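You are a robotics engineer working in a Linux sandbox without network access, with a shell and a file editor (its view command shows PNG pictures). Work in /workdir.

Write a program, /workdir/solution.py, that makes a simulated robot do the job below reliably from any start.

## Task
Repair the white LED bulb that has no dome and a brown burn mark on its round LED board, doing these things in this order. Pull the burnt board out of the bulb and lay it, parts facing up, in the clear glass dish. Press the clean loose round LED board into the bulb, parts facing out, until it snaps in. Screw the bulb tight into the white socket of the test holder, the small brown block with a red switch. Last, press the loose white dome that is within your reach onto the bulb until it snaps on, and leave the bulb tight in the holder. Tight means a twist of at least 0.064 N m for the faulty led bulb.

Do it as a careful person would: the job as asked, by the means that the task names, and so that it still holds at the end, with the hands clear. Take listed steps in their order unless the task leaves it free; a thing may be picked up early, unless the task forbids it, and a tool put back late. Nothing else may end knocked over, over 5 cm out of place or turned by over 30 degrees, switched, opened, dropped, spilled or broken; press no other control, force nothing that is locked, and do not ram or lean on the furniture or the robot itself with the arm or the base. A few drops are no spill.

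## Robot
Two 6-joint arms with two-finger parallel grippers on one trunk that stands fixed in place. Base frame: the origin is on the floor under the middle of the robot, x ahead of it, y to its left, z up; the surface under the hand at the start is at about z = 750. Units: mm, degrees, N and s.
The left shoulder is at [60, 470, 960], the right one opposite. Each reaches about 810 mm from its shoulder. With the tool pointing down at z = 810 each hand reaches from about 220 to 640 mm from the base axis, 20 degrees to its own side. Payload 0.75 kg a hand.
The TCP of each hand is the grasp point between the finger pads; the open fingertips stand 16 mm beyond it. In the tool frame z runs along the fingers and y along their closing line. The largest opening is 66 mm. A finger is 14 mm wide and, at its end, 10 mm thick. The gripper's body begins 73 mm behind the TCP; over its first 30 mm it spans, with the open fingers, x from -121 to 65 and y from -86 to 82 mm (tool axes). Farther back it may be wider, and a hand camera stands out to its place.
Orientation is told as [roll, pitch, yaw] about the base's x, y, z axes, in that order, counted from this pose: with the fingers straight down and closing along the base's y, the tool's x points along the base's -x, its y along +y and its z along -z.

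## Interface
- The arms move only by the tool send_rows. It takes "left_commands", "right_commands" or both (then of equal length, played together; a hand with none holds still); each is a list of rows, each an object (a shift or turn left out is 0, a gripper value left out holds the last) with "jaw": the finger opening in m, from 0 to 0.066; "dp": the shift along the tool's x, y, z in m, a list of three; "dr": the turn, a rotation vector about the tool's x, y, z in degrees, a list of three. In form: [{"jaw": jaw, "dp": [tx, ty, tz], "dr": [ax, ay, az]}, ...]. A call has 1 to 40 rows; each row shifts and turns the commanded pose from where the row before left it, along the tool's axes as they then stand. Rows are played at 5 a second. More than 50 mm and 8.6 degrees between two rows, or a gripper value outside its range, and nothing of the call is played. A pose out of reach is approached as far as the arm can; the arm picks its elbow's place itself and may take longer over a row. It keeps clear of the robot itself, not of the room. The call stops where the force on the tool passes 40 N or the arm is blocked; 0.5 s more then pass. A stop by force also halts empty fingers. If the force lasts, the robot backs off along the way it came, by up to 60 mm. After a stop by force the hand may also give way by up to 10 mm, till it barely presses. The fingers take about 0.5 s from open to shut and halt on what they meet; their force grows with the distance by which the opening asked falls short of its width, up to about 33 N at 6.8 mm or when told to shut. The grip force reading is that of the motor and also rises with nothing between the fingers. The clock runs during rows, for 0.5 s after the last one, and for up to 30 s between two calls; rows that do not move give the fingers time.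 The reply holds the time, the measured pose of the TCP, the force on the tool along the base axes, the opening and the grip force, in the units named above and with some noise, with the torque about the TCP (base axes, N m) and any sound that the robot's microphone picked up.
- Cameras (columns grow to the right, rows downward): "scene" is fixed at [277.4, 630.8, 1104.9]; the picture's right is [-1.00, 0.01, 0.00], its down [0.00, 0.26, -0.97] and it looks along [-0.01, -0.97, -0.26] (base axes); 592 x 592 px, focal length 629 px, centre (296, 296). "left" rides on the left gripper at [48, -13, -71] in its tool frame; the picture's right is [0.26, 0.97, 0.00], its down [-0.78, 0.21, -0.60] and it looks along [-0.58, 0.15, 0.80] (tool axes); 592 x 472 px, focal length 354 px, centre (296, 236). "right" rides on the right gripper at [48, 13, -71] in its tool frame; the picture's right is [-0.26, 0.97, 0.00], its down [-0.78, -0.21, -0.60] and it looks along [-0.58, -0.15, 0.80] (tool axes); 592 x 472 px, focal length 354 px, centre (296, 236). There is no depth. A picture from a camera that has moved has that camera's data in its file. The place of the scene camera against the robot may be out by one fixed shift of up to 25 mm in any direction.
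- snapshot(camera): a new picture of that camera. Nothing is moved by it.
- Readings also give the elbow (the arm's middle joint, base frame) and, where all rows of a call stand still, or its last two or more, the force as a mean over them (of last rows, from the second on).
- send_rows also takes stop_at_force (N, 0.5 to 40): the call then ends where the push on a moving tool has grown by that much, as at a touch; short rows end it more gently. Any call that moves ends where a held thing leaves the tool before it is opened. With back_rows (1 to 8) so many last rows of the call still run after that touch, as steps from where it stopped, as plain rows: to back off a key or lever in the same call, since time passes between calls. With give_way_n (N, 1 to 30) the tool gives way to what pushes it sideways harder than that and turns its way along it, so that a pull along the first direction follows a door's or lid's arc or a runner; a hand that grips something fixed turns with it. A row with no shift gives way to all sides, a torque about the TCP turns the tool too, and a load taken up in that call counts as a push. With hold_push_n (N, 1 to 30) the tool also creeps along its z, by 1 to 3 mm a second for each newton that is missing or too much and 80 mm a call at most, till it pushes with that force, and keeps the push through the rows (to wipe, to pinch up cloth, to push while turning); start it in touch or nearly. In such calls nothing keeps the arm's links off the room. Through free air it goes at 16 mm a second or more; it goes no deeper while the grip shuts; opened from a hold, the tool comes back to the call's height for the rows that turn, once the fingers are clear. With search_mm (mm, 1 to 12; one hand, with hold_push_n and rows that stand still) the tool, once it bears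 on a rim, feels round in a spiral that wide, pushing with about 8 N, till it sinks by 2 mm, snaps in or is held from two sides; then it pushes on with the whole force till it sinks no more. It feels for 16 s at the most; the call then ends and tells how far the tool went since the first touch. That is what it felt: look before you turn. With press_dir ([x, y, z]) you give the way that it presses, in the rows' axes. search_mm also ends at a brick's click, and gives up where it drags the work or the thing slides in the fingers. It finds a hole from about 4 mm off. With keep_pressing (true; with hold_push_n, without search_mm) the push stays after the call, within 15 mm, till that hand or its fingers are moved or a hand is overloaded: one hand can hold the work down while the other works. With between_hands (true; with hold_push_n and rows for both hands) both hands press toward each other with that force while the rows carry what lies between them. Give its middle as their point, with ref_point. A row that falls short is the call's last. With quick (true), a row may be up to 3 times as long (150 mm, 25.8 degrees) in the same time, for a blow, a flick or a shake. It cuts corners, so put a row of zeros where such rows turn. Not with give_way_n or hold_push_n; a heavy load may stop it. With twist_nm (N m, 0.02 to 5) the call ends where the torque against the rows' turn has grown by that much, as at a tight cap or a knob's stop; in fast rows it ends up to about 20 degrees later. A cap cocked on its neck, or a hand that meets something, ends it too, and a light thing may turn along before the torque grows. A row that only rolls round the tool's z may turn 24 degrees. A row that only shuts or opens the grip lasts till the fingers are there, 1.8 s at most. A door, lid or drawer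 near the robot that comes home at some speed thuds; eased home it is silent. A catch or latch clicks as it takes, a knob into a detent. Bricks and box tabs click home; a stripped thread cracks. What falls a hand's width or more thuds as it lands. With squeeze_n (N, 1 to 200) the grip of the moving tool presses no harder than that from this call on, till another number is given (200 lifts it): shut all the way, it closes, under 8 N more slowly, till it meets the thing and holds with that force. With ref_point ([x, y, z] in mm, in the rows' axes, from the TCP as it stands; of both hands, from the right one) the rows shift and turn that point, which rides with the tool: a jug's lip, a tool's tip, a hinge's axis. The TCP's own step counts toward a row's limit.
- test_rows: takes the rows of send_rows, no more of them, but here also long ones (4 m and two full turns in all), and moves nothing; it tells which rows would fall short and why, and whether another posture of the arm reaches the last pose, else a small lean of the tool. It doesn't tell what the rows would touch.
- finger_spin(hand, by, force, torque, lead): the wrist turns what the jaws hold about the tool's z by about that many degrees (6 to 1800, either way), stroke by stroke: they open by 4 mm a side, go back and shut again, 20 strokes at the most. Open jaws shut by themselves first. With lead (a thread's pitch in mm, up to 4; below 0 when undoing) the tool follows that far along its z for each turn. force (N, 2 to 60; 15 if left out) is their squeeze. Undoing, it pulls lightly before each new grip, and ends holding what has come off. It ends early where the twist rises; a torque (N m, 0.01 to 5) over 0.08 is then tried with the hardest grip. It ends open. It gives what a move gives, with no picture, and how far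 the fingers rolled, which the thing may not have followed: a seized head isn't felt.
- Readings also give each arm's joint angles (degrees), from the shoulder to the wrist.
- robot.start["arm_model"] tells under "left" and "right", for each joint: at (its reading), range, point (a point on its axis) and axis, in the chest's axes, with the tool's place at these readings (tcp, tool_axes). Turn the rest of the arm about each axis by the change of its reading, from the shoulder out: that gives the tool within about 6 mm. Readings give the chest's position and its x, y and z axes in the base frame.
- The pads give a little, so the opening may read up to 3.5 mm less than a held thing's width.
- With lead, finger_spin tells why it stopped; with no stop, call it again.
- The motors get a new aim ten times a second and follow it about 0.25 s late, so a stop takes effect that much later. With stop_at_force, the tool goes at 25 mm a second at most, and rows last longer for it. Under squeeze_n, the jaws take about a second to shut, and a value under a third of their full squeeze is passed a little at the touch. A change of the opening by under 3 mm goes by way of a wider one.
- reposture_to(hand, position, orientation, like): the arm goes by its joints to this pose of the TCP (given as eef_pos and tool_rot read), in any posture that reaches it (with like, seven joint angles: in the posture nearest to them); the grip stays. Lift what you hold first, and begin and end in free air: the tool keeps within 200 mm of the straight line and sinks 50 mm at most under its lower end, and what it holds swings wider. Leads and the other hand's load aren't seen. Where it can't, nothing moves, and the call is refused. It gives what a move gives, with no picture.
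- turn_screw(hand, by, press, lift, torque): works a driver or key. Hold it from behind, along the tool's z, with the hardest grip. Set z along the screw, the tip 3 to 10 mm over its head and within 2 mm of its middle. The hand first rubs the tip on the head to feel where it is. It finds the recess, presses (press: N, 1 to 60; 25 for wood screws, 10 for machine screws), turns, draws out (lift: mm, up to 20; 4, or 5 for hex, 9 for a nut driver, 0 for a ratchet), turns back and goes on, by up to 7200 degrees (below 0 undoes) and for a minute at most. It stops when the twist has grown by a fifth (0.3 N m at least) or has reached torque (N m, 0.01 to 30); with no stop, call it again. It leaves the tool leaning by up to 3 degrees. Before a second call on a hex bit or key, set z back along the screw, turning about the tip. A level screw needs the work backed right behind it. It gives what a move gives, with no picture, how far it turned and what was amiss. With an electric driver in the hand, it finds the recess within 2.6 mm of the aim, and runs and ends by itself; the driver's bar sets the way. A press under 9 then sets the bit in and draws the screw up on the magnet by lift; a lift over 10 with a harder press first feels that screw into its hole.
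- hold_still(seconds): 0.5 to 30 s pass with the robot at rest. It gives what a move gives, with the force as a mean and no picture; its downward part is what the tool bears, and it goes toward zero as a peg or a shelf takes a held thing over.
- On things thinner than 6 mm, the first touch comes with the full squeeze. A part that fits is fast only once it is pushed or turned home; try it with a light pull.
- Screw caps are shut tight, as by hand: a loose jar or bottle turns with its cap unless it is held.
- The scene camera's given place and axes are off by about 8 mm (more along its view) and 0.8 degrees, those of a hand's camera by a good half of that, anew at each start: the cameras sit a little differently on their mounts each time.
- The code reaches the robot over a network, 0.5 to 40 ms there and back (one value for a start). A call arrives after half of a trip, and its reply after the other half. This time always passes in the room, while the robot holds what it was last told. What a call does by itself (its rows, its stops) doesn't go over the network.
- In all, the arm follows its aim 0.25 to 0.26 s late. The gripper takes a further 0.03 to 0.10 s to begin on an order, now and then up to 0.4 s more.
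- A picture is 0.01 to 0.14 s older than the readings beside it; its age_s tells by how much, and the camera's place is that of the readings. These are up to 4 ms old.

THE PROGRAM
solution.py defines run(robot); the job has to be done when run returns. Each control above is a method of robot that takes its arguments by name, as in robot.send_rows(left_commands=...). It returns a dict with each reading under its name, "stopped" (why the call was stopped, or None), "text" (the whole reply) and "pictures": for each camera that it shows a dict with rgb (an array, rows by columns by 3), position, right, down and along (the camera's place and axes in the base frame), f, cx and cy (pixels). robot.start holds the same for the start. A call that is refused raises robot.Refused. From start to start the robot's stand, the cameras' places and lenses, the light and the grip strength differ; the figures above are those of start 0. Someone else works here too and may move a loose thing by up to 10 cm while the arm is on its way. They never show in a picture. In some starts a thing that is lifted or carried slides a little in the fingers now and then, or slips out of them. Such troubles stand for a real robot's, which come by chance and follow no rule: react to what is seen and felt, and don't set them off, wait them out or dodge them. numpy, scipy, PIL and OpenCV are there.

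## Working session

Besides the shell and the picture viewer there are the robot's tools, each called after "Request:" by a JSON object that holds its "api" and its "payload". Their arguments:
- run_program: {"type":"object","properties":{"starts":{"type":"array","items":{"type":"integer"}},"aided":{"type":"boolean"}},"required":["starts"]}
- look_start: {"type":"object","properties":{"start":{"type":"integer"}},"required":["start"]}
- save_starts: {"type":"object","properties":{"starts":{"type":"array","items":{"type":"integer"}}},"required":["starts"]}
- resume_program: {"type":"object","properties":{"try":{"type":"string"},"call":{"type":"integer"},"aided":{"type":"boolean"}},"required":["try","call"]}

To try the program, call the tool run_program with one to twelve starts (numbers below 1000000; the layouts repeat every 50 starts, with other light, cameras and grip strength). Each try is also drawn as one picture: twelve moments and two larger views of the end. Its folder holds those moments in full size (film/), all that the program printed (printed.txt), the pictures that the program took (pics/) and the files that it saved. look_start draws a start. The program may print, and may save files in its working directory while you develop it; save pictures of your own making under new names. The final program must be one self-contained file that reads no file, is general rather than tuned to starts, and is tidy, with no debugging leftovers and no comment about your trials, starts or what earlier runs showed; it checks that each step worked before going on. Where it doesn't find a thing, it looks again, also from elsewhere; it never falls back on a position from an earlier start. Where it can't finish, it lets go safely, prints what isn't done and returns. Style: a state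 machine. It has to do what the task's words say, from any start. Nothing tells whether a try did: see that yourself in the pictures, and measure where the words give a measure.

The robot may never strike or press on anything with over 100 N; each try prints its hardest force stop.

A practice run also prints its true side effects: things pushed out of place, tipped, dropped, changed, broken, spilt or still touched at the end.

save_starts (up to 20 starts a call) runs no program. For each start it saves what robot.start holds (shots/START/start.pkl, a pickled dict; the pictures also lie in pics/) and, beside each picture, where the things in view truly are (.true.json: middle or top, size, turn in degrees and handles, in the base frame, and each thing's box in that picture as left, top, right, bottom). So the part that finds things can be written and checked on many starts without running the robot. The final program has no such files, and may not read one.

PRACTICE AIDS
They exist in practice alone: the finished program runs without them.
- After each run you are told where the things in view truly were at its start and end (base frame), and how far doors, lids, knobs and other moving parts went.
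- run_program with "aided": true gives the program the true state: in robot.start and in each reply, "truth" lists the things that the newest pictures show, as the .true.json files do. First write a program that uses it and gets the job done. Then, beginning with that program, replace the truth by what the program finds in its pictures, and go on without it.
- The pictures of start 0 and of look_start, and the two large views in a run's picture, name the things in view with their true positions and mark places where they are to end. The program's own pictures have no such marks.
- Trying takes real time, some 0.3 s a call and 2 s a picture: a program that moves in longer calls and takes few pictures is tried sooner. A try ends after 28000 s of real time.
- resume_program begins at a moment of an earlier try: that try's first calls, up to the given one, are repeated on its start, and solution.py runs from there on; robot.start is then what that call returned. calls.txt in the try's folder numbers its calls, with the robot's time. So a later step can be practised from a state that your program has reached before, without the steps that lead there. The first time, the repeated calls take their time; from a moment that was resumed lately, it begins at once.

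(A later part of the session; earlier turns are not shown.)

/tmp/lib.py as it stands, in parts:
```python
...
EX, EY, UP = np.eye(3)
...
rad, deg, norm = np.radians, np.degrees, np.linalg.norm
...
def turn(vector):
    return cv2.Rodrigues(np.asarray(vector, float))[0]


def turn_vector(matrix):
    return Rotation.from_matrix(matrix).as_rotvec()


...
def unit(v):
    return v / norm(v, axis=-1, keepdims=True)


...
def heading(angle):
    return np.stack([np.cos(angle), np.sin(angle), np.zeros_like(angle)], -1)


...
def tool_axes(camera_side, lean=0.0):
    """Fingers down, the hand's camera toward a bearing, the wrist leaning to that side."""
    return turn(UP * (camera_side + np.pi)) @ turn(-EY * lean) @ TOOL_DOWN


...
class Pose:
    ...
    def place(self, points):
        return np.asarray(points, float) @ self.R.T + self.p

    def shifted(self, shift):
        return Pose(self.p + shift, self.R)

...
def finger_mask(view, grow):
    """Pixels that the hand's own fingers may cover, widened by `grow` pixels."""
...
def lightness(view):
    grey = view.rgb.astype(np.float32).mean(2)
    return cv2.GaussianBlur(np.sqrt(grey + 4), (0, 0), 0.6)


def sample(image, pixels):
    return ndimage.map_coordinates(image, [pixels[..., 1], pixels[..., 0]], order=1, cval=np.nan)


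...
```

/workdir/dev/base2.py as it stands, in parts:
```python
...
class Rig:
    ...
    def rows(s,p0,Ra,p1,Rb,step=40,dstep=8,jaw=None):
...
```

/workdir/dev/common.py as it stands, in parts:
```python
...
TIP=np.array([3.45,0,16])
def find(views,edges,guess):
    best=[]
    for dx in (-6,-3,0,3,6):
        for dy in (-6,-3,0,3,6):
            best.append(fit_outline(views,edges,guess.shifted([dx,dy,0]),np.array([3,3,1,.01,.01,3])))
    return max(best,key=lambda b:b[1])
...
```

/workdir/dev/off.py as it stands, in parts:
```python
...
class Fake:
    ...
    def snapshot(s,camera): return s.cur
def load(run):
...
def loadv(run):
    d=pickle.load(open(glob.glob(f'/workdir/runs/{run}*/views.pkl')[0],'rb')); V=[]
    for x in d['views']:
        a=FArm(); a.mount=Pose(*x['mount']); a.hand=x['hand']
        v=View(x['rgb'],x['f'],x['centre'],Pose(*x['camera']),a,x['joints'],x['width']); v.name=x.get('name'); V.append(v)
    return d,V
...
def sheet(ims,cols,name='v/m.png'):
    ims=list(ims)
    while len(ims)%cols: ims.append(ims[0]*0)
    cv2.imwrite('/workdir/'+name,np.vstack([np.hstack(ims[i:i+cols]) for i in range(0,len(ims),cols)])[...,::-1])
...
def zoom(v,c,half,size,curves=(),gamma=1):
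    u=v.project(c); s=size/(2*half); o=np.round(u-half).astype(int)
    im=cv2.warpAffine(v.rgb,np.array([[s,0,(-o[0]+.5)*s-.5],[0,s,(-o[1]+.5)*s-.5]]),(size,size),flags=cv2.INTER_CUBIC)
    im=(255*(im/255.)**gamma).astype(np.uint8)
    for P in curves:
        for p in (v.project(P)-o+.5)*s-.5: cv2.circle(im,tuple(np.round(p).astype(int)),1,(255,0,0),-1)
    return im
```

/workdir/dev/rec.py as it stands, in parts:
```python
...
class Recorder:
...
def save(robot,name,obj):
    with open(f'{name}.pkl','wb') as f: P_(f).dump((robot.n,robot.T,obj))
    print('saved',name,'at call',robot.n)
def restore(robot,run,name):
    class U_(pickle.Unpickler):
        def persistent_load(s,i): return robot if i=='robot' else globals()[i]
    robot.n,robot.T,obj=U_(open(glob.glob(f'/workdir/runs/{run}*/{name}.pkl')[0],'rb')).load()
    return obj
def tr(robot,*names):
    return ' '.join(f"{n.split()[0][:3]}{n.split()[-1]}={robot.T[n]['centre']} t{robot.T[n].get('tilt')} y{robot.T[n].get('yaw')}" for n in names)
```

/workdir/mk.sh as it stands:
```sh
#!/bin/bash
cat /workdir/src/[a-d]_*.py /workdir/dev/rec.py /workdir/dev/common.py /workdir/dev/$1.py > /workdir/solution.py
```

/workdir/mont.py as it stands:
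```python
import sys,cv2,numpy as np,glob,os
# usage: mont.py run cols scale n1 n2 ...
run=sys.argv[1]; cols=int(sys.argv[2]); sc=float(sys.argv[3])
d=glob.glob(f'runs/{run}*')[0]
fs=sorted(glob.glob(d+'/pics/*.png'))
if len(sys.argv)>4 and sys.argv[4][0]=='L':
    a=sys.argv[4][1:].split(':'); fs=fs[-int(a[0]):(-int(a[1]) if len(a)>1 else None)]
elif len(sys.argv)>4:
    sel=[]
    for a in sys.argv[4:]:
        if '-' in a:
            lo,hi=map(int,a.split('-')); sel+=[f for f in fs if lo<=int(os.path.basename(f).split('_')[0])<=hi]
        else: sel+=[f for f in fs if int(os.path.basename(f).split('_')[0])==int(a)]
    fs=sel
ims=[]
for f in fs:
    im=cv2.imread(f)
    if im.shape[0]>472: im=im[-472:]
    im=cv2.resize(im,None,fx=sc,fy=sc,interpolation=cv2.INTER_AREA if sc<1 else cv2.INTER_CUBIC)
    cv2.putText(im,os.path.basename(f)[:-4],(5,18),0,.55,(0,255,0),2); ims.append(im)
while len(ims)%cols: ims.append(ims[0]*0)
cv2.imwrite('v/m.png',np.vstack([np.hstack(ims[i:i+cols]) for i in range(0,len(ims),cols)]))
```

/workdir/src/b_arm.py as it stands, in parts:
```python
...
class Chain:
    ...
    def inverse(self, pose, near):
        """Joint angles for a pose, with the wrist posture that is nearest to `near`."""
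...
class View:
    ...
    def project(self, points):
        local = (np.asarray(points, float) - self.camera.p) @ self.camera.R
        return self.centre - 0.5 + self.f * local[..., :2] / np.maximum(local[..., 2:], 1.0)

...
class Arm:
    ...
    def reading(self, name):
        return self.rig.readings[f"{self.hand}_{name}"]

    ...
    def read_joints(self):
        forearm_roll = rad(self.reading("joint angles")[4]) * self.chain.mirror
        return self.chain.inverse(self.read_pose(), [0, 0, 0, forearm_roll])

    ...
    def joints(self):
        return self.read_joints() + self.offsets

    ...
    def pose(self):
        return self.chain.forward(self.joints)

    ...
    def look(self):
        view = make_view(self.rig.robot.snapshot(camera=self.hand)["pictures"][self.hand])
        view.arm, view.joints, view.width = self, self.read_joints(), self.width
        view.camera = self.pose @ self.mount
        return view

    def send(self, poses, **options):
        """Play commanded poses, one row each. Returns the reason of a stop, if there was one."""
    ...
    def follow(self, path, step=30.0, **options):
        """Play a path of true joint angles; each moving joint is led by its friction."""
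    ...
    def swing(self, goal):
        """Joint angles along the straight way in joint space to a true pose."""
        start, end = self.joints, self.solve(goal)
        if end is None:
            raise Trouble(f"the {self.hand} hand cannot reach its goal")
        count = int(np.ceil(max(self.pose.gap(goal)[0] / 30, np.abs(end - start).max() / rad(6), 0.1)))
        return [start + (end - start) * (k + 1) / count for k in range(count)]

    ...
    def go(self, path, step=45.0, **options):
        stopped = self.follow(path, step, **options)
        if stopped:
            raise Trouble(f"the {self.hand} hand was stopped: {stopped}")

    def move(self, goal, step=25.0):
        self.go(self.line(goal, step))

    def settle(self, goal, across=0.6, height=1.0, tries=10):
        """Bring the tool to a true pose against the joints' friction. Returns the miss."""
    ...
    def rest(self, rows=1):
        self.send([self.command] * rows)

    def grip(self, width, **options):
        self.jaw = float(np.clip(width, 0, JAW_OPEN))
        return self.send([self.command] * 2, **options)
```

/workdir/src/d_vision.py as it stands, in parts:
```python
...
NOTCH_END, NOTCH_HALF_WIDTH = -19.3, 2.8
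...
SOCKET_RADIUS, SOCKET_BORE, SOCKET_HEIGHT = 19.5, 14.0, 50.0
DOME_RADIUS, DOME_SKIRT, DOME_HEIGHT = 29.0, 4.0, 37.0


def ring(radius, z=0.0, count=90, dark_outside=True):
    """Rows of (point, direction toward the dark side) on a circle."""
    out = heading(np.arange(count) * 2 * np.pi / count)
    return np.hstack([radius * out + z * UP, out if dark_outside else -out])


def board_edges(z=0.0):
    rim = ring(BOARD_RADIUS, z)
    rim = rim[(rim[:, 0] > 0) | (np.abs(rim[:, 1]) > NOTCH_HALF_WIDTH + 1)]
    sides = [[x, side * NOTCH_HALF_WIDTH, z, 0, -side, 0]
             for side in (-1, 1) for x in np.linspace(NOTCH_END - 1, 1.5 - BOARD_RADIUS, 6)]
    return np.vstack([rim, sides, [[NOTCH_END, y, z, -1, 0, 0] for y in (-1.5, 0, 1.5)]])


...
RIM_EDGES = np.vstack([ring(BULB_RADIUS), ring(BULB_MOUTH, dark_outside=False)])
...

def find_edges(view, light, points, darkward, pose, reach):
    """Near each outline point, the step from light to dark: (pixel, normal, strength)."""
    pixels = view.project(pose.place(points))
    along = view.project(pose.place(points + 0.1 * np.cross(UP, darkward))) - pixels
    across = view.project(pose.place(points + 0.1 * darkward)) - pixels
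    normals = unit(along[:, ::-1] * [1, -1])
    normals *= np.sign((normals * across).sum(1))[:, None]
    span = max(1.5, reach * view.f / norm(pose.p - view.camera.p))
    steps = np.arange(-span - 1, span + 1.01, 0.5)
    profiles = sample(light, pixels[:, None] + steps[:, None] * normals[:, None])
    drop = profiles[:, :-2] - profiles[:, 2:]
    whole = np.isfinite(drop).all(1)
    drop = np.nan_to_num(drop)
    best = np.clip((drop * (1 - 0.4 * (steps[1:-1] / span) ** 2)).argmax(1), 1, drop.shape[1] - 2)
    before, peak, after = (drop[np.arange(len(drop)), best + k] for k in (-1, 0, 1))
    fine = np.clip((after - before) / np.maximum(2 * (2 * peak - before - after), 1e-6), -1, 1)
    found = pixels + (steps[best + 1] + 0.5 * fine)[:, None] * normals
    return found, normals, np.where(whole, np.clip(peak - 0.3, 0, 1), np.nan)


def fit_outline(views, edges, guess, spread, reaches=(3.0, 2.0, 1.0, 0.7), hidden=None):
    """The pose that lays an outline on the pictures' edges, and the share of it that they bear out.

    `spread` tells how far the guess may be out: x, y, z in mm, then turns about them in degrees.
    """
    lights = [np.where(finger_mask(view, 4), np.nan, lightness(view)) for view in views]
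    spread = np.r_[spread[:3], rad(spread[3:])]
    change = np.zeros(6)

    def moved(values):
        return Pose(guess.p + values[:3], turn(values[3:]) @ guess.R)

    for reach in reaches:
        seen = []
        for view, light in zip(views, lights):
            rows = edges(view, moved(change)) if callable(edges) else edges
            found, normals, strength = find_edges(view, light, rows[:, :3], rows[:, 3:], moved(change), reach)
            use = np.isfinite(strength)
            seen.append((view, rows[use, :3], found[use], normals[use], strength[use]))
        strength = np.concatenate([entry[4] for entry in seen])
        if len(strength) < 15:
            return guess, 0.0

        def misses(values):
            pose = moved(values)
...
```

View /workdir/v/m.png

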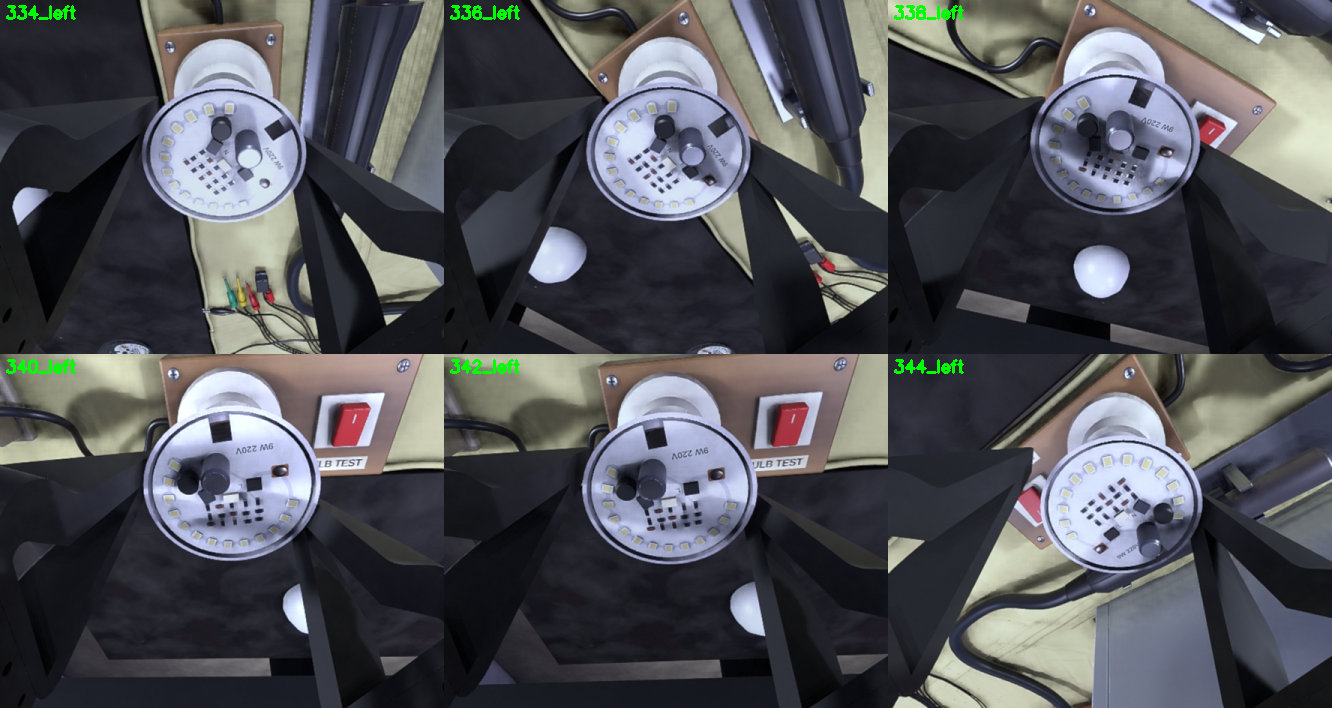

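```bash
cd /workdir; cat > dev/e16.py <<'EOF'
def heard(rig): return [l for l in rig.readings['text'].splitlines() if 'heard' in l or 'stopped' in l]
def run(robot):
    robot=Recorder(robot)
    rig,L,R,table,S,B=restore(robot,'020_start0','s3')
    print([np.array(robot.start['arm_model']['left']['range']).tolist()] if 'arm_model' in robot.start else None)
    np.set_printoptions(precision=3)
    def show(look=False):
        if look: robot.snapshot(camera='left')
        b=robot.T['faulty led bulb']
        print(round(deg(L.joints[5]),2),b['yaw'] if look else '',L.reading('moment')[2],L.width,L.reading('grip_force'),heard(rig))
    def roll(a,n=1,**k): return L.send([L.command@Pose(np.zeros(3),turn(UP*rad(a*(j+1)/n))) for j in range(n)],**k)
    roll(30,4); show(); roll(-5,2); show(); L.grip(0,squeeze_n=200); show(True)
    for k in range(12): roll(-0.5); show(k%3==2)
    roll(-10,4); show(True); L.grip(66); roll(3); L.grip(0,squeeze_n=6)
    print('stop',roll(60,12,twist_nm=0.1)); show(True); L.rest(); show()
    L.grip(66); show(True); roll(-3); L.grip(0,squeeze_n=200); show(True)
    for k in range(9): roll(-0.5); show(k%3==2)
EOF
./mk.sh e16; python3 -c "
import pickle;d=pickle.load(open('shots/0/start.pkl','rb'));print(d['arm_model']['left']['range'])"
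```

```text
[[-175.0, 175.0], [-104.0, 70.0], [0.0, 0.0], [2.0, 178.0], [-175.0, 175.0], [-105.0, 126.0], [-175.0, 175.0]]
```

Request:
{"api": "resume_program", "payload": {"try": "020_start0", "call": 303, "aided": true}}

```text
start 0: the program ran to its end; ended at 310 s after 45 calls; force stops 0; side effects: bulb is still touched; picture: runs/021_start0/film.png
truly, at the start (base frame, mm): faulty led bulb middle [320.0, -50.0, 786.0], turned -90.0 degrees; faulty led board middle [320.0, -50.0, 827.0], turned -90.0 degrees; glass dish middle [320.0, -250.0, 763.0], turned -90.0 degrees; bulb test holder middle [497.0, 120.0, 775.0], turned -90.0 degrees; bulb diffuser middle [310.0, 70.0, 768.0], turned -90.0 degrees; black crocodile clip middle [473.0, -139.0, 754.0], turned 176.0 degrees; new led board middle [300.0, -150.0, 757.0], turned -90.0 degrees; green hook clip lead middle [571.0, -250.0, 752.0]; green hook clip middle [489.0, -95.0, 753.0], turned 99.0 degrees; yellow hook clip lead middle [575.0, -247.0, 752.0]; bulb test switch middle [496.0, 86.0, 778.0], turned to -12.0 degrees (shut -12.0, open 12.0); red hook clip middle [515.0, -104.0, 753.0], turned 103.0 degrees; yellow hook clip middle [501.0, -93.0, 753.0], turned 96.0 degrees; red hook clip lead middle [584.0, -249.0, 752.0]; black tester clip middle [546.0, -390.0, 755.0], turned -56.0 degrees; black crocodile clip lead middle [591.0, -233.0, 753.0]
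truly, at the end (base frame, mm): faulty led bulb middle [497.0, 150.0, 813.0], turned 108.0 degrees; faulty led board middle [329.0, -249.0, 761.0], turned -89.0 degrees; glass dish middle [320.0, -250.0, 763.0], turned -90.0 degrees; bulb test holder middle [497.0, 120.0, 775.0], turned -90.0 degrees; new led board middle [497.0, 150.0, 853.0], turned 105.0 degrees; bulb test switch middle [496.0, 86.0, 778.0], turned to -12.0 degrees (shut -12.0, open 12.0); hot air wand middle [574.0, 160.0, 780.0], turned 90.0 degrees; bulb test holder cord middle [491.0, 229.0, 767.0]; bulb diffuser middle [310.0, 70.0, 768.0], turned -90.0 degrees; usb lead socket middle [527.0, -76.0, 754.0], turned 95.0 degrees; yellow hook clip middle [501.0, -93.0, 753.0], turned 96.0 degrees; green hook clip middle [489.0, -95.0, 753.0], turned 99.0 degrees; red lead plug middle [537.0, -105.0, 754.0], turned 104.0 degrees; red hook clip middle [515.0, -104.0, 753.0], turned 103.0 degrees; hot air hose middle [636.0, -91.0, 765.0]; black crocodile clip middle [473.0, -139.0, 754.0], turned 176.0 degrees
truly, parts that move: bulb test switch turns from -12 (shut) to 12 (open) degrees: -12 at the start, -12 to -12 on the way, -12 at the end
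[[[-175.0, 175.0], [-104.0, 70.0], [0.0, 0.0], [2.0, 178.0], [-175.0, 175.0], [-105.0, 126.0], [-175.0, 175.0]]]
42.94  0.07 66.0 0.2 []
38.82  0.01 66.0 0.0 []
38.73 102.0 -0.06 55.4 33.1 []
38.63  -0.15 55.4 32.8 []
38.24  -0.17 55.4 33.2 []
37.41 103.0 -0.15 55.4 33.3 []
37.32  -0.15 55.4 32.5 []
36.93  -0.21 55.4 32.5 []
36.69 104.0 -0.22 55.4 33.1 []
35.41  -0.13 55.4 32.8 []
35.33  -0.22 55.4 33.4 []
35.03 106.0 -0.2 55.4 33.4 []
34.15  -0.17 55.4 33.3 []
33.95  -0.13 55.4 33.2 []
33.56 107.0 -0.22 55.4 33.3 []
23.04 118.0 -0.12 55.4 33.7 []
stop stopped in row 4 (left hand): the torque grew by the amount asked; the commanded pose is now the measured one
39.66 105.0 -0.1 56.1 6.4 ['stopped in row 4 (left hand): the torque grew by the amount asked; the commanded pose is now the measured one']
39.56  -0.07 56.0 4.9 []
39.59 105.0 0.02 66.2 0.0 []
36.57 105.0 0.0 55.7 33.4 []
36.58  -0.1 55.7 33.5 []
36.43  -0.2 55.7 32.7 []
35.5 106.0 -0.16 55.7 32.9 []
35.35  -0.19 55.7 33.1 []
34.82  -0.18 55.7 33.3 []
34.18 107.0 -0.16 55.7 32.9 []
33.89  -0.19 55.7 32.7 []
33.15  -0.17 55.7 33.4 []
32.75 108.0 -0.2 55.7 33.3 []
```

```bash
cd /workdir; cat runs/021_start0/printed.txt
```

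```text
[[[-175.0, 175.0], [-104.0, 70.0], [0.0, 0.0], [2.0, 178.0], [-175.0, 175.0], [-105.0, 126.0], [-175.0, 175.0]]]
42.94  0.07 66.0 0.2 []
38.82  0.01 66.0 0.0 []
38.73 102.0 -0.06 55.4 33.1 []
38.63  -0.15 55.4 32.8 []
38.24  -0.17 55.4 33.2 []
37.41 103.0 -0.15 55.4 33.3 []
37.32  -0.15 55.4 32.5 []
36.93  -0.21 55.4 32.5 []
36.69 104.0 -0.22 55.4 33.1 []
35.41  -0.13 55.4 32.8 []
35.33  -0.22 55.4 33.4 []
35.03 106.0 -0.2 55.4 33.4 []
34.15  -0.17 55.4 33.3 []
33.95  -0.13 55.4 33.2 []
33.56 107.0 -0.22 55.4 33.3 []
23.04 118.0 -0.12 55.4 33.7 []
stop stopped in row 4 (left hand): the torque grew by the amount asked; the commanded pose is now the measured one
39.66 105.0 -0.1 56.1 6.4 ['stopped in row 4 (left hand): the torque grew by the amount asked; the commanded pose is now the measured one']
39.56  -0.07 56.0 4.9 []
39.59 105.0 0.02 66.2 0.0 []
36.57 105.0 0.0 55.7 33.4 []
36.58  -0.1 55.7 33.5 []
36.43  -0.2 55.7 32.7 []
35.5 106.0 -0.16 55.7 32.9 []
35.35  -0.19 55.7 33.1 []
34.82  -0.18 55.7 33.3 []
34.18 107.0 -0.16 55.7 32.9 []
33.89  -0.19 55.7 32.7 []
33.15  -0.17 55.7 33.4 []
32.75 108.0 -0.2 55.7 33.3 []
```

```bash
cd /workdir; cat > dev/e17.py <<'EOF'
def heard(rig): return [l for l in rig.readings['text'].splitlines() if 'heard' in l or 'stopped' in l]
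def run(robot):
    robot=Recorder(robot)
    rig,L,R,table,S,B=restore(robot,'020_start0','s2')
    def roll(a,n=1,**k): return L.send([L.command@Pose(np.zeros(3),turn(UP*rad(a*(j+1)/n))) for j in range(n)],**k)
    def lag(): return deg(L.chain.inverse(L.command,L.joints)[5]-L.read_joints()[5])
    def sweep(step,n,every=5):
        out=[]
        for k in range(n):
            roll(step); out.append((L.reading('moment')[2],lag()))
            if heard(rig): print(heard(rig))
            if k%every==every-1:
                robot.snapshot(camera='left'); o=np.array(out[-every:])
                print(f"q {deg(L.joints[5]):.1f} yaw {robot.T['faulty led bulb']['yaw']} M",' '.join(f'{x:.2f}' for x in o[:,0]),'lag',' '.join(f'{x:.2f}' for x in o[:,1]),L.reading('grip_force'))
    roll(10,2); sweep(1,5); sweep(-1,5); print('grip')
    L.grip(0,squeeze_n=14); roll(45,6); sweep(1,50); print('back'); sweep(-1,40); print('hard'); L.grip(0,squeeze_n=200); roll(20,3); sweep(2,25)
    print(robot.T['bulb test holder'])
EOF
./mk.sh e17
```

```text
(no output)
```

Request:
{"api": "resume_program", "payload": {"try": "020_start0", "call": 287, "aided": true}}

```text
start 0: the program ran to its end; ended at 367 s after 155 calls; force stops 0; side effects: bulb is still touched; picture: runs/022_start0/film.png
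truly, at the start (base frame, mm): faulty led bulb middle [320.0, -50.0, 786.0], turned -90.0 degrees; faulty led board middle [320.0, -50.0, 827.0], turned -90.0 degrees; glass dish middle [320.0, -250.0, 763.0], turned -90.0 degrees; bulb test holder middle [497.0, 120.0, 775.0], turned -90.0 degrees; bulb diffuser middle [310.0, 70.0, 768.0], turned -90.0 degrees; black crocodile clip middle [473.0, -139.0, 754.0], turned 176.0 degrees; new led board middle [300.0, -150.0, 757.0], turned -90.0 degrees; green hook clip lead middle [571.0, -250.0, 752.0]; green hook clip middle [489.0, -95.0, 753.0], turned 99.0 degrees; yellow hook clip lead middle [575.0, -247.0, 752.0]; bulb test switch middle [496.0, 86.0, 778.0], turned to -12.0 degrees (shut -12.0, open 12.0); red hook clip middle [515.0, -104.0, 753.0], turned 103.0 degrees; yellow hook clip middle [501.0, -93.0, 753.0], turned 96.0 degrees; red hook clip lead middle [584.0, -249.0, 752.0]; black tester clip middle [546.0, -390.0, 755.0], turned -56.0 degrees; black crocodile clip lead middle [591.0, -233.0, 753.0]
truly, at the end (base frame, mm): faulty led bulb middle [497.0, 150.0, 813.0], turned 99.0 degrees; faulty led board middle [329.0, -249.0, 761.0], turned -89.0 degrees; glass dish middle [320.0, -250.0, 763.0], turned -90.0 degrees; bulb test holder middle [497.0, 120.0, 775.0], turned -90.0 degrees; new led board middle [497.0, 150.0, 853.0], turned 96.0 degrees; hot air wand middle [574.0, 160.0, 780.0], turned 90.0 degrees; bulb test switch middle [496.0, 86.0, 778.0], turned to -12.0 degrees (shut -12.0, open 12.0); bulb test holder cord middle [491.0, 229.0, 767.0]; bulb diffuser middle [310.0, 70.0, 768.0], turned -90.0 degrees; usb lead socket middle [527.0, -76.0, 754.0], turned 95.0 degrees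; yellow hook clip middle [501.0, -93.0, 753.0], turned 96.0 degrees; green hook clip middle [489.0, -95.0, 753.0], turned 99.0 degrees; red lead plug middle [537.0, -105.0, 754.0], turned 104.0 degrees; red hook clip middle [515.0, -104.0, 753.0], turned 103.0 degrees; hot air hose middle [636.0, -91.0, 765.0]; black crocodile clip middle [473.0, -139.0, 754.0], turned 176.0 degrees
truly, parts that move: bulb test switch turns from -12 (shut) to 12 (open) degrees: -12 at the start, -12 to -12 on the way, -12 at the end
q 28.2 yaw -173.0 M 0.07 0.06 0.00 0.04 0.06 lag 0.22 0.06 0.15 0.32 0.27 0.0
q 23.7 yaw -173.0 M -0.06 -0.04 0.05 0.02 -0.04 lag -0.46 -0.54 0.11 -0.01 -0.23 0.0
grip
q 73.1 yaw 141.0 M 0.08 0.01 0.12 0.00 0.09 lag 0.74 0.28 0.42 0.75 0.37 12.0
q 77.8 yaw 136.0 M 0.05 0.08 0.09 0.06 0.07 lag 0.33 0.58 0.70 0.54 0.69 12.0
q 83.1 yaw 131.0 M 0.05 0.07 0.03 0.05 0.03 lag 0.52 0.68 0.41 0.43 0.39 12.2
q 87.9 yaw 126.0 M 0.03 0.08 0.03 0.06 0.03 lag 0.61 0.38 0.60 0.63 0.58 12.3
q 92.8 yaw 121.0 M 0.11 0.10 0.09 0.07 0.14 lag 0.51 0.67 0.70 0.47 0.70 12.4
q 98.1 yaw 116.0 M 0.09 0.09 0.10 0.09 0.12 lag 0.55 0.58 0.79 0.56 0.39 11.6
q 102.8 yaw 112.0 M 0.11 0.15 0.10 0.11 0.10 lag 0.83 0.77 0.79 0.76 0.67 11.3
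q 107.7 yaw 109.0 M 0.14 0.14 0.13 0.14 0.08 lag 0.54 0.82 0.49 0.90 0.80 12.9
q 113.0 yaw 107.0 M 0.11 0.18 0.15 0.14 0.16 lag 0.55 0.82 0.34 0.69 0.48 12.5
q 117.7 yaw 103.0 M 0.16 0.15 0.19 0.16 0.19 lag 0.99 0.79 0.86 0.77 0.81 12.3
back
q 114.3 yaw 106.0 M -0.02 -0.10 -0.13 -0.11 -0.13 lag -0.06 -0.86 -0.68 -0.87 -0.74 12.5
q 109.3 yaw 111.0 M -0.12 -0.21 -0.19 -0.17 -0.14 lag -0.34 -0.95 -0.84 -0.77 -0.80 13.0
q 104.2 yaw 116.0 M -0.11 -0.12 -0.17 -0.09 -0.14 lag -0.42 -0.53 -1.04 -0.33 -0.65 12.4
q 99.0 yaw 122.0 M -0.13 -0.08 -0.07 -0.05 -0.07 lag -0.64 -0.44 -0.44 -0.41 -0.47 12.8
q 94.2 yaw 127.0 M -0.06 -0.06 -0.06 -0.09 -0.06 lag -0.61 -0.43 -0.23 -0.41 -0.72 12.0
q 89.1 yaw 132.0 M -0.06 -0.02 -0.07 0.00 -0.05 lag -0.49 -0.16 -0.27 -0.14 -0.62 12.6
q 83.7 yaw 137.0 M -0.02 -0.05 -0.04 -0.06 -0.03 lag -0.38 -0.51 -0.31 -0.49 -0.20 12.4
q 79.2 yaw 142.0 M -0.08 -0.04 -0.08 0.01 -0.06 lag -0.53 -0.44 -0.62 -0.49 -0.67 12.3
hard
q 107.8 yaw 113.0 M 0.04 0.11 0.05 0.16 0.09 lag 0.41 0.60 0.12 0.67 0.71 31.5
q 118.0 yaw 103.0 M 0.13 0.13 0.16 0.15 0.18 lag 0.52 0.60 0.77 0.77 0.52 31.6
q 124.5 yaw 99.0 M 0.14 0.24 0.63 0.93 1.07 lag 0.64 0.74 2.47 3.76 3.99 32.4
q 133.5 yaw 99.0 M 1.23 1.27 1.25 1.35 1.31 lag 4.53 5.08 5.18 5.03 5.00 33.0
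q 143.4 yaw 99.0 M 0.92 1.02 1.21 1.23 1.35 lag 3.68 4.00 4.48 4.65 5.12 30.2
{'name': 'bulb test holder', 'centre': [497.0, 120.0, 775.0], 'size': [129.0, 68.0, 50.0], 'yaw': -90.0, 'tilt': 0, 'foot_top_z': [750.0, 800.0]}
```

```bash
cd /workdir; head -12 runs/022_start0/printed.txt
```

```text
q 28.2 yaw -173.0 M 0.07 0.06 0.00 0.04 0.06 lag 0.22 0.06 0.15 0.32 0.27 0.0
q 23.7 yaw -173.0 M -0.06 -0.04 0.05 0.02 -0.04 lag -0.46 -0.54 0.11 -0.01 -0.23 0.0
grip
q 73.1 yaw 141.0 M 0.08 0.01 0.12 0.00 0.09 lag 0.74 0.28 0.42 0.75 0.37 12.0
q 77.8 yaw 136.0 M 0.05 0.08 0.09 0.06 0.07 lag 0.33 0.58 0.70 0.54 0.69 12.0
q 83.1 yaw 131.0 M 0.05 0.07 0.03 0.05 0.03 lag 0.52 0.68 0.41 0.43 0.39 12.2
q 87.9 yaw 126.0 M 0.03 0.08 0.03 0.06 0.03 lag 0.61 0.38 0.60 0.63 0.58 12.3
q 92.8 yaw 121.0 M 0.11 0.10 0.09 0.07 0.14 lag 0.51 0.67 0.70 0.47 0.70 12.4
q 98.1 yaw 116.0 M 0.09 0.09 0.10 0.09 0.12 lag 0.55 0.58 0.79 0.56 0.39 11.6
q 102.8 yaw 112.0 M 0.11 0.15 0.10 0.11 0.10 lag 0.83 0.77 0.79 0.76 0.67 11.3
q 107.7 yaw 109.0 M 0.14 0.14 0.13 0.14 0.08 lag 0.54 0.82 0.49 0.90 0.80 12.9
q 113.0 yaw 107.0 M 0.11 0.18 0.15 0.14 0.16 lag 0.55 0.82 0.34 0.69 0.48 12.5
```

```bash
cd /workdir; cat > t.py <<'EOF'
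import sys; sys.path.insert(0,'dev')
from off import *
d,V=loadv('009_start0')
print(d.keys(), d.get('table'))
c=np.array([311,65,d['table']+18])
sel=[]
for i,v in enumerate(V):
    u=v.project(c); loc=(c-v.camera.p)@v.camera.R
    if loc[2]>0 and 40<u[0]<550 and 30<u[1]<440 and not finger_mask(v,10)[int(u[1]),int(u[0])]:
        sel.append(i); print(i,v.name,u,norm(loc),deg(np.arcsin((v.camera.p-c)[2]/norm(loc))))
ims=[zoom(V[i],c,45*V[i].f/norm(c-V[i].camera.p),330) for i in sel[-12:]]
sheet(ims,4)
EOF
python3 t.py
```

```text
dict_keys(['table', 'T', 'points', 'off', 'views']) 748.5841983592785
11 None [398.61 176.2 ] 285.2030888172871 80.81424122533214
13 None [137.79  92.29] 227.28954752025368 76.87832816831562
20 glass dish [326.76 383.46] 405.22151064699364 15.625391314334847
22 glass dish [361.86 270.46] 439.2550984789839 11.29259079234566
24 new led board [306.29 355.91] 306.7680827613906 19.449779177189676
26 new led board [339.17 260.72] 339.07746304803925 13.36924294525245
28 faulty led bulb [317.55 209.3 ] 256.10220409752657 42.06449336429357
29 faulty led bulb [465.71  84.58] 249.045467621651 42.17504145506098
30 faulty led bulb [334.52 137.53] 274.17753004550934 32.61382323504625
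31 faulty led bulb [459.59  82.39] 290.9881308120577 59.98187375025268
35 bulb diffuser [295.21 117.26] 162.76872523737865 66.68965808065113
36 bulb diffuser [296.81  79.28] 183.05233514787005 41.849206461440545
37 bulb diffuser [307.05  90.43] 192.25419448623953 55.72332687379427
44 room [417.15 124.93] 376.6974185927186 63.21211146502865
45 room [344.55  79.96] 284.94041260901247 74.90538593130844
```

View /workdir/v/m.png

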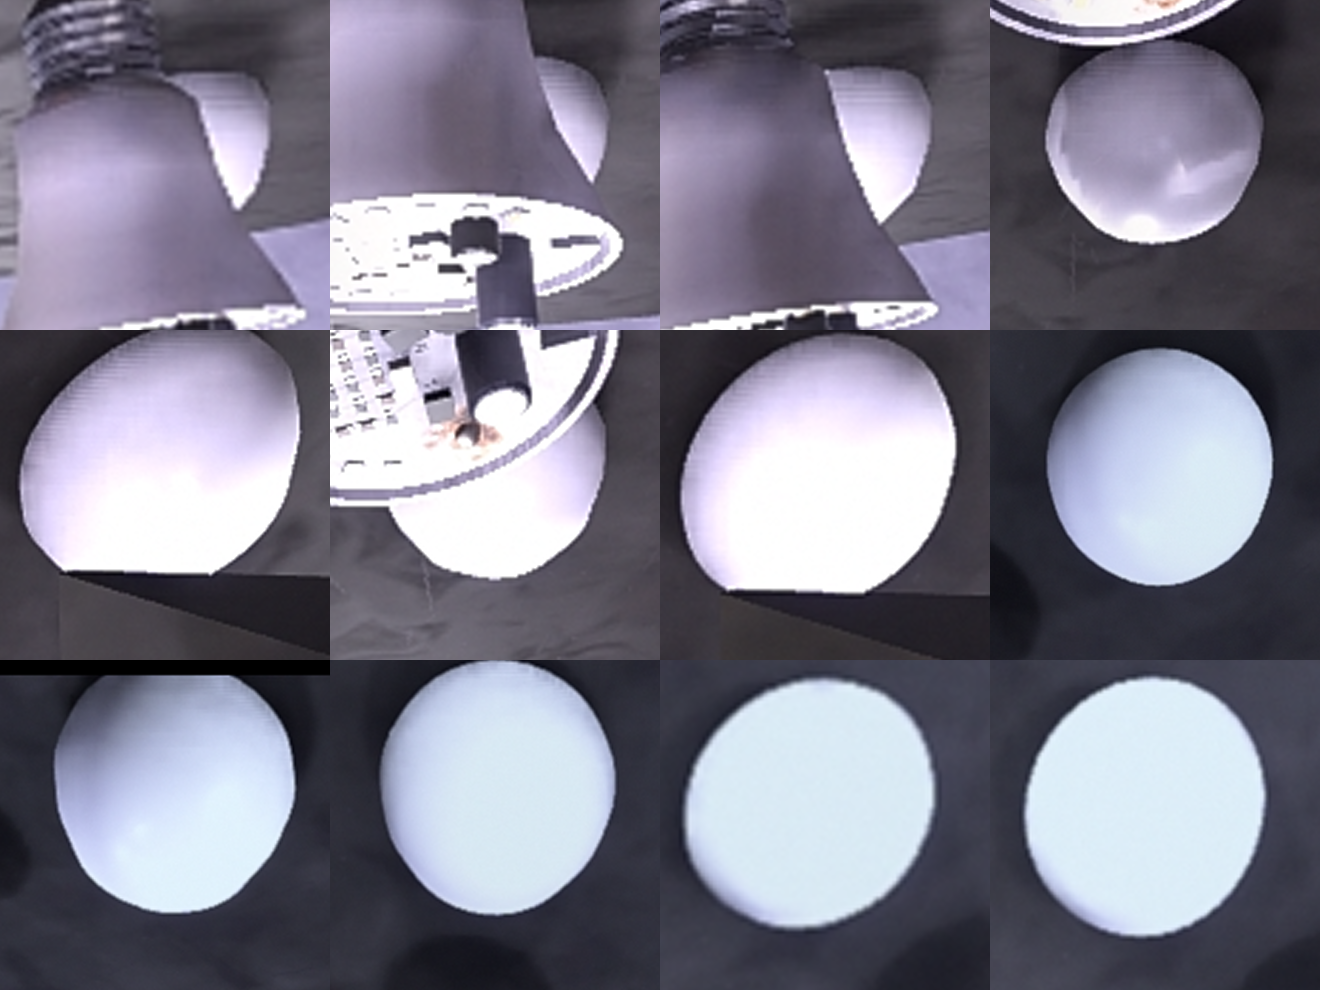

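```bash
cd /workdir; cat > t.py <<'EOF'
import sys; sys.path.insert(0,'dev')
from off import *
d,V=loadv('009_start0'); table=d['table']
views=[V[i] for i in (11,13,35,36,37,44,45,26)]
D=heading(np.arange(72)*2*np.pi/72)[:,:2]
A=heading(np.arange(120)*2*np.pi/120)
def cloud(prof): return np.vstack([r*A+h*UP for h,r in prof])
# measure support function of the blob in each view
def support(v,c):
    g=lightness(v); u=v.project(c); R=45*v.f/norm(c-v.camera.p)
    out=[]
    th=(g[int(u[1]),int(u[0])]+np.median(g[g<9]))/2
    pts=[]
    for a in np.arange(360)*np.pi/180:
        t=np.arange(R*.4,R,.25); p=u+t[:,None]*[np.cos(a),np.sin(a)]; s=sample(g,p)
        if not np.isfinite(s).all(): continue
        dr=s[:-4]-s[4:]; k=dr.argmax()
        if dr[k]>1: pts.append(p[k+2])
    return np.array(pts)
c=np.array([311,65,table+16]); P=[support(v,c) for v in views]
hs=[0,2,4,8,12,16,20,24,28,31,34,36]
def res(x):
    cl=cloud(list(zip(hs,x[2:])))+[x[0],x[1],table]; out=[]
    for v,p in zip(views,P):
        pr=v.project(cl); hull=cv2.convexHull(pr.astype(np.float32))
        out+=[cv2.pointPolygonTest(hull,tuple(map(float,q)),True)*norm(c-v.camera.p)/v.f for q in p[::3]]
    return np.array(out)
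x0=np.r_[311,65,[29*np.sqrt(1-((h-3)/34.5)**2) for h in hs]]
r=least_squares(res,x0,loss='soft_l1',f_scale=.3,diff_step=1e-3); print(r.x,np.median(np.abs(r.fun)),x0)
ims=[]
for v in views:
    cl=cloud(list(zip(hs,r.x[2:])))+[*r.x[:2],table]; pr=v.project(cl); k=cv2.convexHull(pr.astype(np.float32),returnPoints=False)[:,0]
    ims.append(zoom(v,c,45*v.f/norm(c-v.camera.p),330,[cl[k]]))
sheet(ims,4)
EOF
python3 t.py
```

```text
[310.54  66.52  28.32  29.68  29.98  30.31  29.06  28.15  26.19  23.99  21.77  17.76  12.47  11.27] 0.25439616417231004 [311.    65.    28.89  28.99  28.99  28.69  28.    26.86  25.23  23.01  19.98  16.94  12.73   8.46]
```

View /workdir/v/m.png

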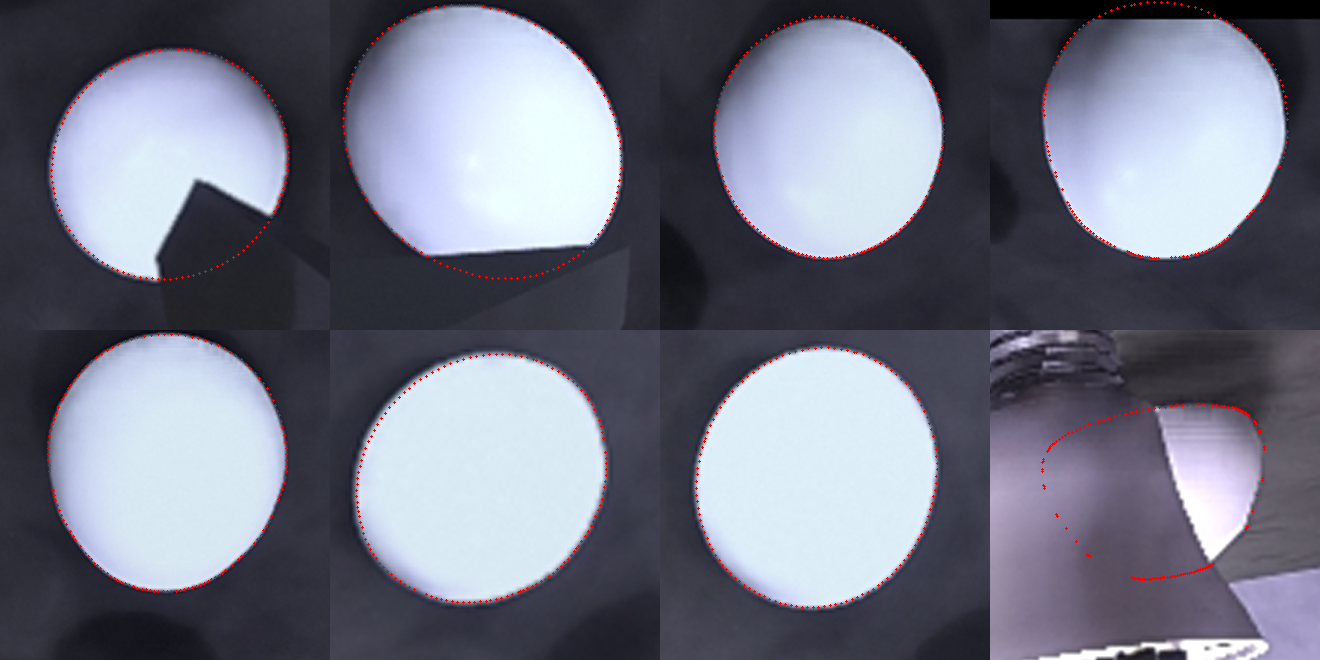

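```bash
cd /workdir; grep -A12 '"bulb diffuser"' shots/0/pics/*left*.true.json | tr -d ' \n' | head -c 400; echo
python3 - <<'EOF'
import re
s=open('src/d_vision.py').read()
s=s.replace('''DOME_RADIUS, DOME_SKIRT, DOME_HEIGHT = 29.0, 4.0, 37.0
''','''DOME_RADIUS, DOME_HEIGHT = 29.7, 37.0
DOME_PROFILE = [(0, 28.2), (2.5, 29.3), (7, 29.7), (12, 29.0), (16, 27.9), (20, 26.1), (24, 23.9),
                (28, 21.3), (31, 17.8), (34, 13.0), (36.5, 7.0)]
''')
s=s.replace('''def ring(radius, z=0.0, count=90, dark_outside=True):
    """Rows of (point, direction toward the dark side) on a circle."""
    out = heading(np.arange(count) * 2 * np.pi / count)
    return np.hstack([radius * out + z * UP, out if dark_outside else -out])
''','''def circle(count):
    return heading(np.arange(count) * 2 * np.pi / count)


def level_edges(points, darkward):
    """An outline is rows of: a point, the way to its dark side, the way along the edge."""
    return np.hstack([points, darkward, np.cross(UP, darkward)])


def ring(radius, z=0.0, count=90, dark_outside=True):
    return level_edges(radius * circle(count) + z * UP, circle(count) * (1 if dark_outside else -1))
''')
s=s.replace('''    return np.vstack([rim, sides, [[NOTCH_END, y, z, -1, 0, 0] for y in (-1.5, 0, 1.5)]])
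''','''    notch = np.array(sides + [[NOTCH_END, y, z, -1, 0, 0] for y in (-1.5, 0, 1.5)])
    return np.vstack([rim, level_edges(notch[:, :3], notch[:, 3:])])


def dome_edges(view, pose):
    """The dome's silhouette as one camera sees it."""
    shell = np.vstack([radius * circle(120) + z * UP for z, radius in DOME_PROFILE])
    eye = pose.inverse().place(view.camera.p)
    ahead = unit(UP * DOME_HEIGHT / 3 - eye)
    side = unit(np.cross(ahead, EX if abs(ahead[0]) < 0.8 else EY))
    outward = circle(90)[:, :2] @ [side, np.cross(ahead, side)]
    flat = (shell - eye) / ((shell - eye) @ ahead)[:, None]
    return np.hstack([shell[(flat @ outward.T).argmax(0)], outward, np.cross(ahead, outward)])
''')
s=s.replace('''def find_edges(view, light, points, darkward, pose, reach):''','''def find_edges(view, light, edges, pose, reach):''')
s=s.replace('''    pixels = view.project(pose.place(points))
    along = view.project(pose.place(points + 0.1 * np.cross(UP, darkward))) - pixels
    across = view.project(pose.place(points + 0.1 * darkward)) - pixels
''','''    pixels = view.project(pose.place(edges[:, :3]))
    across = view.project(pose.place(edges[:, :3] + 0.1 * edges[:, 3:6])) - pixels
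    along = view.project(pose.place(edges[:, :3] + 0.1 * edges[:, 6:])) - pixels
''')
s=s.replace("find_edges(view, light, rows[:, :3], rows[:, 3:], moved(change), reach)","find_edges(view, light, rows, moved(change), reach)").replace(", hidden=None","")
open('src/d_vision.py','w').write(s)
EOF
cat > dev/e18.py <<'EOF'
def heard(rig): return [l for l in rig.readings['text'].splitlines() if 'heard' in l or 'stopped' in l]
def run(robot):
    robot=Recorder(robot)
    rig,L,R,table,S,B=restore(robot,'020_start0','s3')
    L.move(L.pose.shifted(UP*50),10); L.rest(); v=L.look(); B,s=find([v],RIM_EDGES,B.shifted(-UP*4)); B,s=fit_outline([v],RIM_EDGES,B,np.array([2,2,2,.1,.1,.1]));print(B.p,s)
    Rs=tool_axes(rad(130),0); D=Pose(np.array([310.5,66.5,table]))
    L.go(L.swing(Pose(D.p+UP*120,Rs))); L.move(Pose(D.p+UP*75,Rs)); L.rest(); v=L.look(); D,s=find([v],dome_edges,D); print(D.p,s,tr(robot,'bulb diffuser'))
    def grasp(h): return Pose(D.p+UP*h-Rs@TIP,Rs)
    print(L.settle(grasp(30))); L.move(grasp(5),3); print(L.settle(grasp(5))); L.look(); L.grip(0,squeeze_n=20); print(L.width)
    H=L.pose.inverse()@D
    def inhand(P,sp=[2,2,2,2,2,.1]):
        v=L.look(); Q,s=fit_outline([v],dome_edges,L.pose@P,np.array(sp)); H=L.pose.inverse()@Q
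        print('in hand',(P.inverse()@H).p,deg(turn_vector((P.inverse()@H).R)),round(s,2),tr(robot,'bulb diffuser'),robot.T['bulb diffuser']['foot_top_z']); return H
    inhand(H); L.move(L.pose.shifted(UP*40),8); H=inhand(H); L.move(L.pose.shifted(UP*90),15)
    def at(h): return Pose(B.p+UP*h)@H.inverse()
    L.move(at(30),25); print(L.settle(at(14))); inhand(H); robot.snapshot(camera='scene')
    save(robot,'over',(rig,L,R,table,B,H))
    for k in range(20):
        h=10-1.5*k
        L.follow([L.chain.inverse(at(h),L.joints)]); print(k,(L.pose@H).p-B.p,L.force,L.width,heard(rig))
        if heard(rig) or (L.pose@H).p[2]-B.p[2]>h+8: break
    inhand(H); robot.snapshot(camera='scene'); print(robot.T['faulty led bulb'])
    L.grip(66); L.move(L.pose.shifted(UP*60),8); L.look(); print(robot.T['bulb diffuser'],robot.T['faulty led bulb'])
EOF
./mk.sh e18
```

```text
{"time_s":0.0,"things":[{"name":"faultyledbulb","centre":[320.0,-50.0,786.0],"size":[58.0,57.0,73.0],"yaw":-90.0,"tilt":0,"foot_top_z":[750.0,823.0],"box":[114,0,135,2]},{"name":"faultyledboard","centre":[320.0,-50.0,827.0],"size":[53.0,52.0,14.0],"yaw":-90.0,"tilt":0,"foot_top_z":[820.0,834.0]},{"name":"glassdish","centre":[320.0,-250.0,763.0],"size":[92.0,90.0,25.0],"yaw":-90.0,"tilt":0,"foot_to
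```

Request:
{"api": "resume_program", "payload": {"try": "020_start0", "call": 303, "aided": true}}

```text
start 0: the program ran to its end; ended at 320 s after 48 calls; force stops 0; side effects: none; picture: runs/023_start0/film.png
truly, at the start (base frame, mm): faulty led bulb middle [320.0, -50.0, 786.0], turned -90.0 degrees; faulty led board middle [320.0, -50.0, 827.0], turned -90.0 degrees; glass dish middle [320.0, -250.0, 763.0], turned -90.0 degrees; bulb test holder middle [497.0, 120.0, 775.0], turned -90.0 degrees; bulb diffuser middle [310.0, 70.0, 768.0], turned -90.0 degrees; black crocodile clip middle [473.0, -139.0, 754.0], turned 176.0 degrees; new led board middle [300.0, -150.0, 757.0], turned -90.0 degrees; green hook clip lead middle [571.0, -250.0, 752.0]; green hook clip middle [489.0, -95.0, 753.0], turned 99.0 degrees; yellow hook clip lead middle [575.0, -247.0, 752.0]; bulb test switch middle [496.0, 86.0, 778.0], turned to -12.0 degrees (shut -12.0, open 12.0); red hook clip middle [515.0, -104.0, 753.0], turned 103.0 degrees; yellow hook clip middle [501.0, -93.0, 753.0], turned 96.0 degrees; red hook clip lead middle [584.0, -249.0, 752.0]; black tester clip middle [546.0, -390.0, 755.0], turned -56.0 degrees; black crocodile clip lead middle [591.0, -233.0, 753.0]
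truly, at the end (base frame, mm): faulty led bulb middle [497.0, 150.0, 812.0], turned 99.0 degrees; faulty led board middle [329.0, -249.0, 761.0], turned -89.0 degrees; glass dish middle [320.0, -250.0, 763.0], turned -90.0 degrees; bulb test holder middle [497.0, 120.0, 775.0], turned -90.0 degrees; bulb diffuser middle [497.0, 150.0, 868.0], turned -89.0 degrees; bulb test switch middle [496.0, 86.0, 778.0], turned to -12.0 degrees (shut -12.0, open 12.0); hot air wand middle [574.0, 160.0, 780.0], turned 90.0 degrees; bulb test holder cord middle [491.0, 229.0, 767.0]; usb lead socket middle [527.0, -76.0, 754.0], turned 95.0 degrees; yellow hook clip middle [501.0, -93.0, 753.0], turned 96.0 degrees; green hook clip middle [489.0, -95.0, 753.0], turned 99.0 degrees; red lead plug middle [537.0, -105.0, 754.0], turned 104.0 degrees; red hook clip middle [515.0, -104.0, 753.0], turned 103.0 degrees; hot air hose middle [636.0, -91.0, 765.0]; black crocodile clip middle [473.0, -139.0, 754.0], turned 176.0 degrees; red tester clip middle [534.0, -448.0, 755.0], turned -98.0 degrees
truly, parts that move: bulb test switch turns from -12 (shut) to 12 (open) degrees: -12 at the start, -12 to -12 on the way, -12 at the end
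[500.  144.5 846.6] 0.9277777777777778
[310.8  66.6 751.3] 0.9666666666666667 buldiffuser=[310.0, 70.0, 768.0] t0 y-90.0
[ 0.4 -0.  -0.2]
[-0.1 -0.3 -0.4]
53.8
in hand [ 1.7  0.5 -0.9] [ 0.9  0.5 -0. ] 0.74 buldiffuser=[311.0, 71.0, 769.0] t1 y-90.0 [750.0, 787.0]
in hand [ 1.8  0.5 -0.8] [0.7 0.1 0. ] 0.75 buldiffuser=[312.0, 70.0, 808.0] t1 y-90.0 [789.0, 827.0]
[-1.5  1.  -2.3]
in hand [-0.5  0.2  0.4] [ 0.1  0.  -0. ] 0.56 buldiffuser=[499.0, 149.0, 883.0] t1 y-89.0 [863.0, 902.0]
saved over at call 336
0 [ 0.1  0.1 12.1] [-10.5   6.8  -0.1] 53.8 []
1 [ 0.1  0.1 10.5] [-12.5   9.1   0.6] 53.8 []
2 [ 0.3 -0.3  7.3] [-9.4  6.   1.2] 53.8 []
3 [ 0.2 -0.9  6.9] [10.3 -6.8  0.9] 53.8 []
4 [ 0.6 -1.1  6.2] [ 6.5 -5.1  1.8] 53.8 []
5 [ 0.9 -0.5  2.9] [-8.4  7.1  1. ] 53.8 []
6 [-0.1 -1.7  2. ] [ 0.9 -1.4  5.3] 53.8 []
7 [ 1.2 -0.7  1.4] [-0.5  0.4  4.4] 53.8 []
8 [ 1.3 -0.7  1.2] [-1.8  0.2  5.9] 53.8 []
9 [ 1.2 -0.7  1.1] [ 3.2 -2.  10.9] 53.8 ['heard: snap']
in hand [ 0.1  0.1 -0. ] [ 0.8  0.4 -0. ] 0.57 buldiffuser=[498.0, 149.0, 867.0] t0 y-89.0 [849.0, 886.0]
{'name': 'faulty led bulb', 'centre': [497.0, 150.0, 812.0], 'size': [58.0, 57.0, 73.0], 'yaw': 99.0, 'tilt': 0, 'foot_top_z': [776.0, 849.0]}
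{'name': 'bulb diffuser', 'centre': [497.0, 150.0, 868.0], 'size': [58.0, 55.0, 37.0], 'yaw': -89.0, 'tilt': 0, 'foot_top_z': [849.0, 886.0]} {'name': 'faulty led bulb', 'centre': [497.0, 150.0, 812.0], 'size': [58.0, 57.0, 73.0], 'yaw': 99.0, 'tilt': 0, 'foot_top_z': [776.0, 849.0]}
```

```bash
cd /workdir; head -12 runs/023_start0/printed.txt; python3 mont.py 023 3 0.75 L9
```

```text
[500.  144.5 846.6] 0.9277777777777778
[310.8  66.6 751.3] 0.9666666666666667 buldiffuser=[310.0, 70.0, 768.0] t0 y-90.0
[ 0.4 -0.  -0.2]
[-0.1 -0.3 -0.4]
53.8
in hand [ 1.7  0.5 -0.9] [ 0.9  0.5 -0. ] 0.74 buldiffuser=[311.0, 71.0, 769.0] t1 y-90.0 [750.0, 787.0]
in hand [ 1.8  0.5 -0.8] [0.7 0.1 0. ] 0.75 buldiffuser=[312.0, 70.0, 808.0] t1 y-90.0 [789.0, 827.0]
[-1.5  1.  -2.3]
in hand [-0.5  0.2  0.4] [ 0.1  0.  -0. ] 0.56 buldiffuser=[499.0, 149.0, 883.0] t1 y-89.0 [863.0, 902.0]
saved over at call 336
0 [ 0.1  0.1 12.1] [-10.5   6.8  -0.1] 53.8 []
1 [ 0.1  0.1 10.5] [-12.5   9.1   0.6] 53.8 []
```

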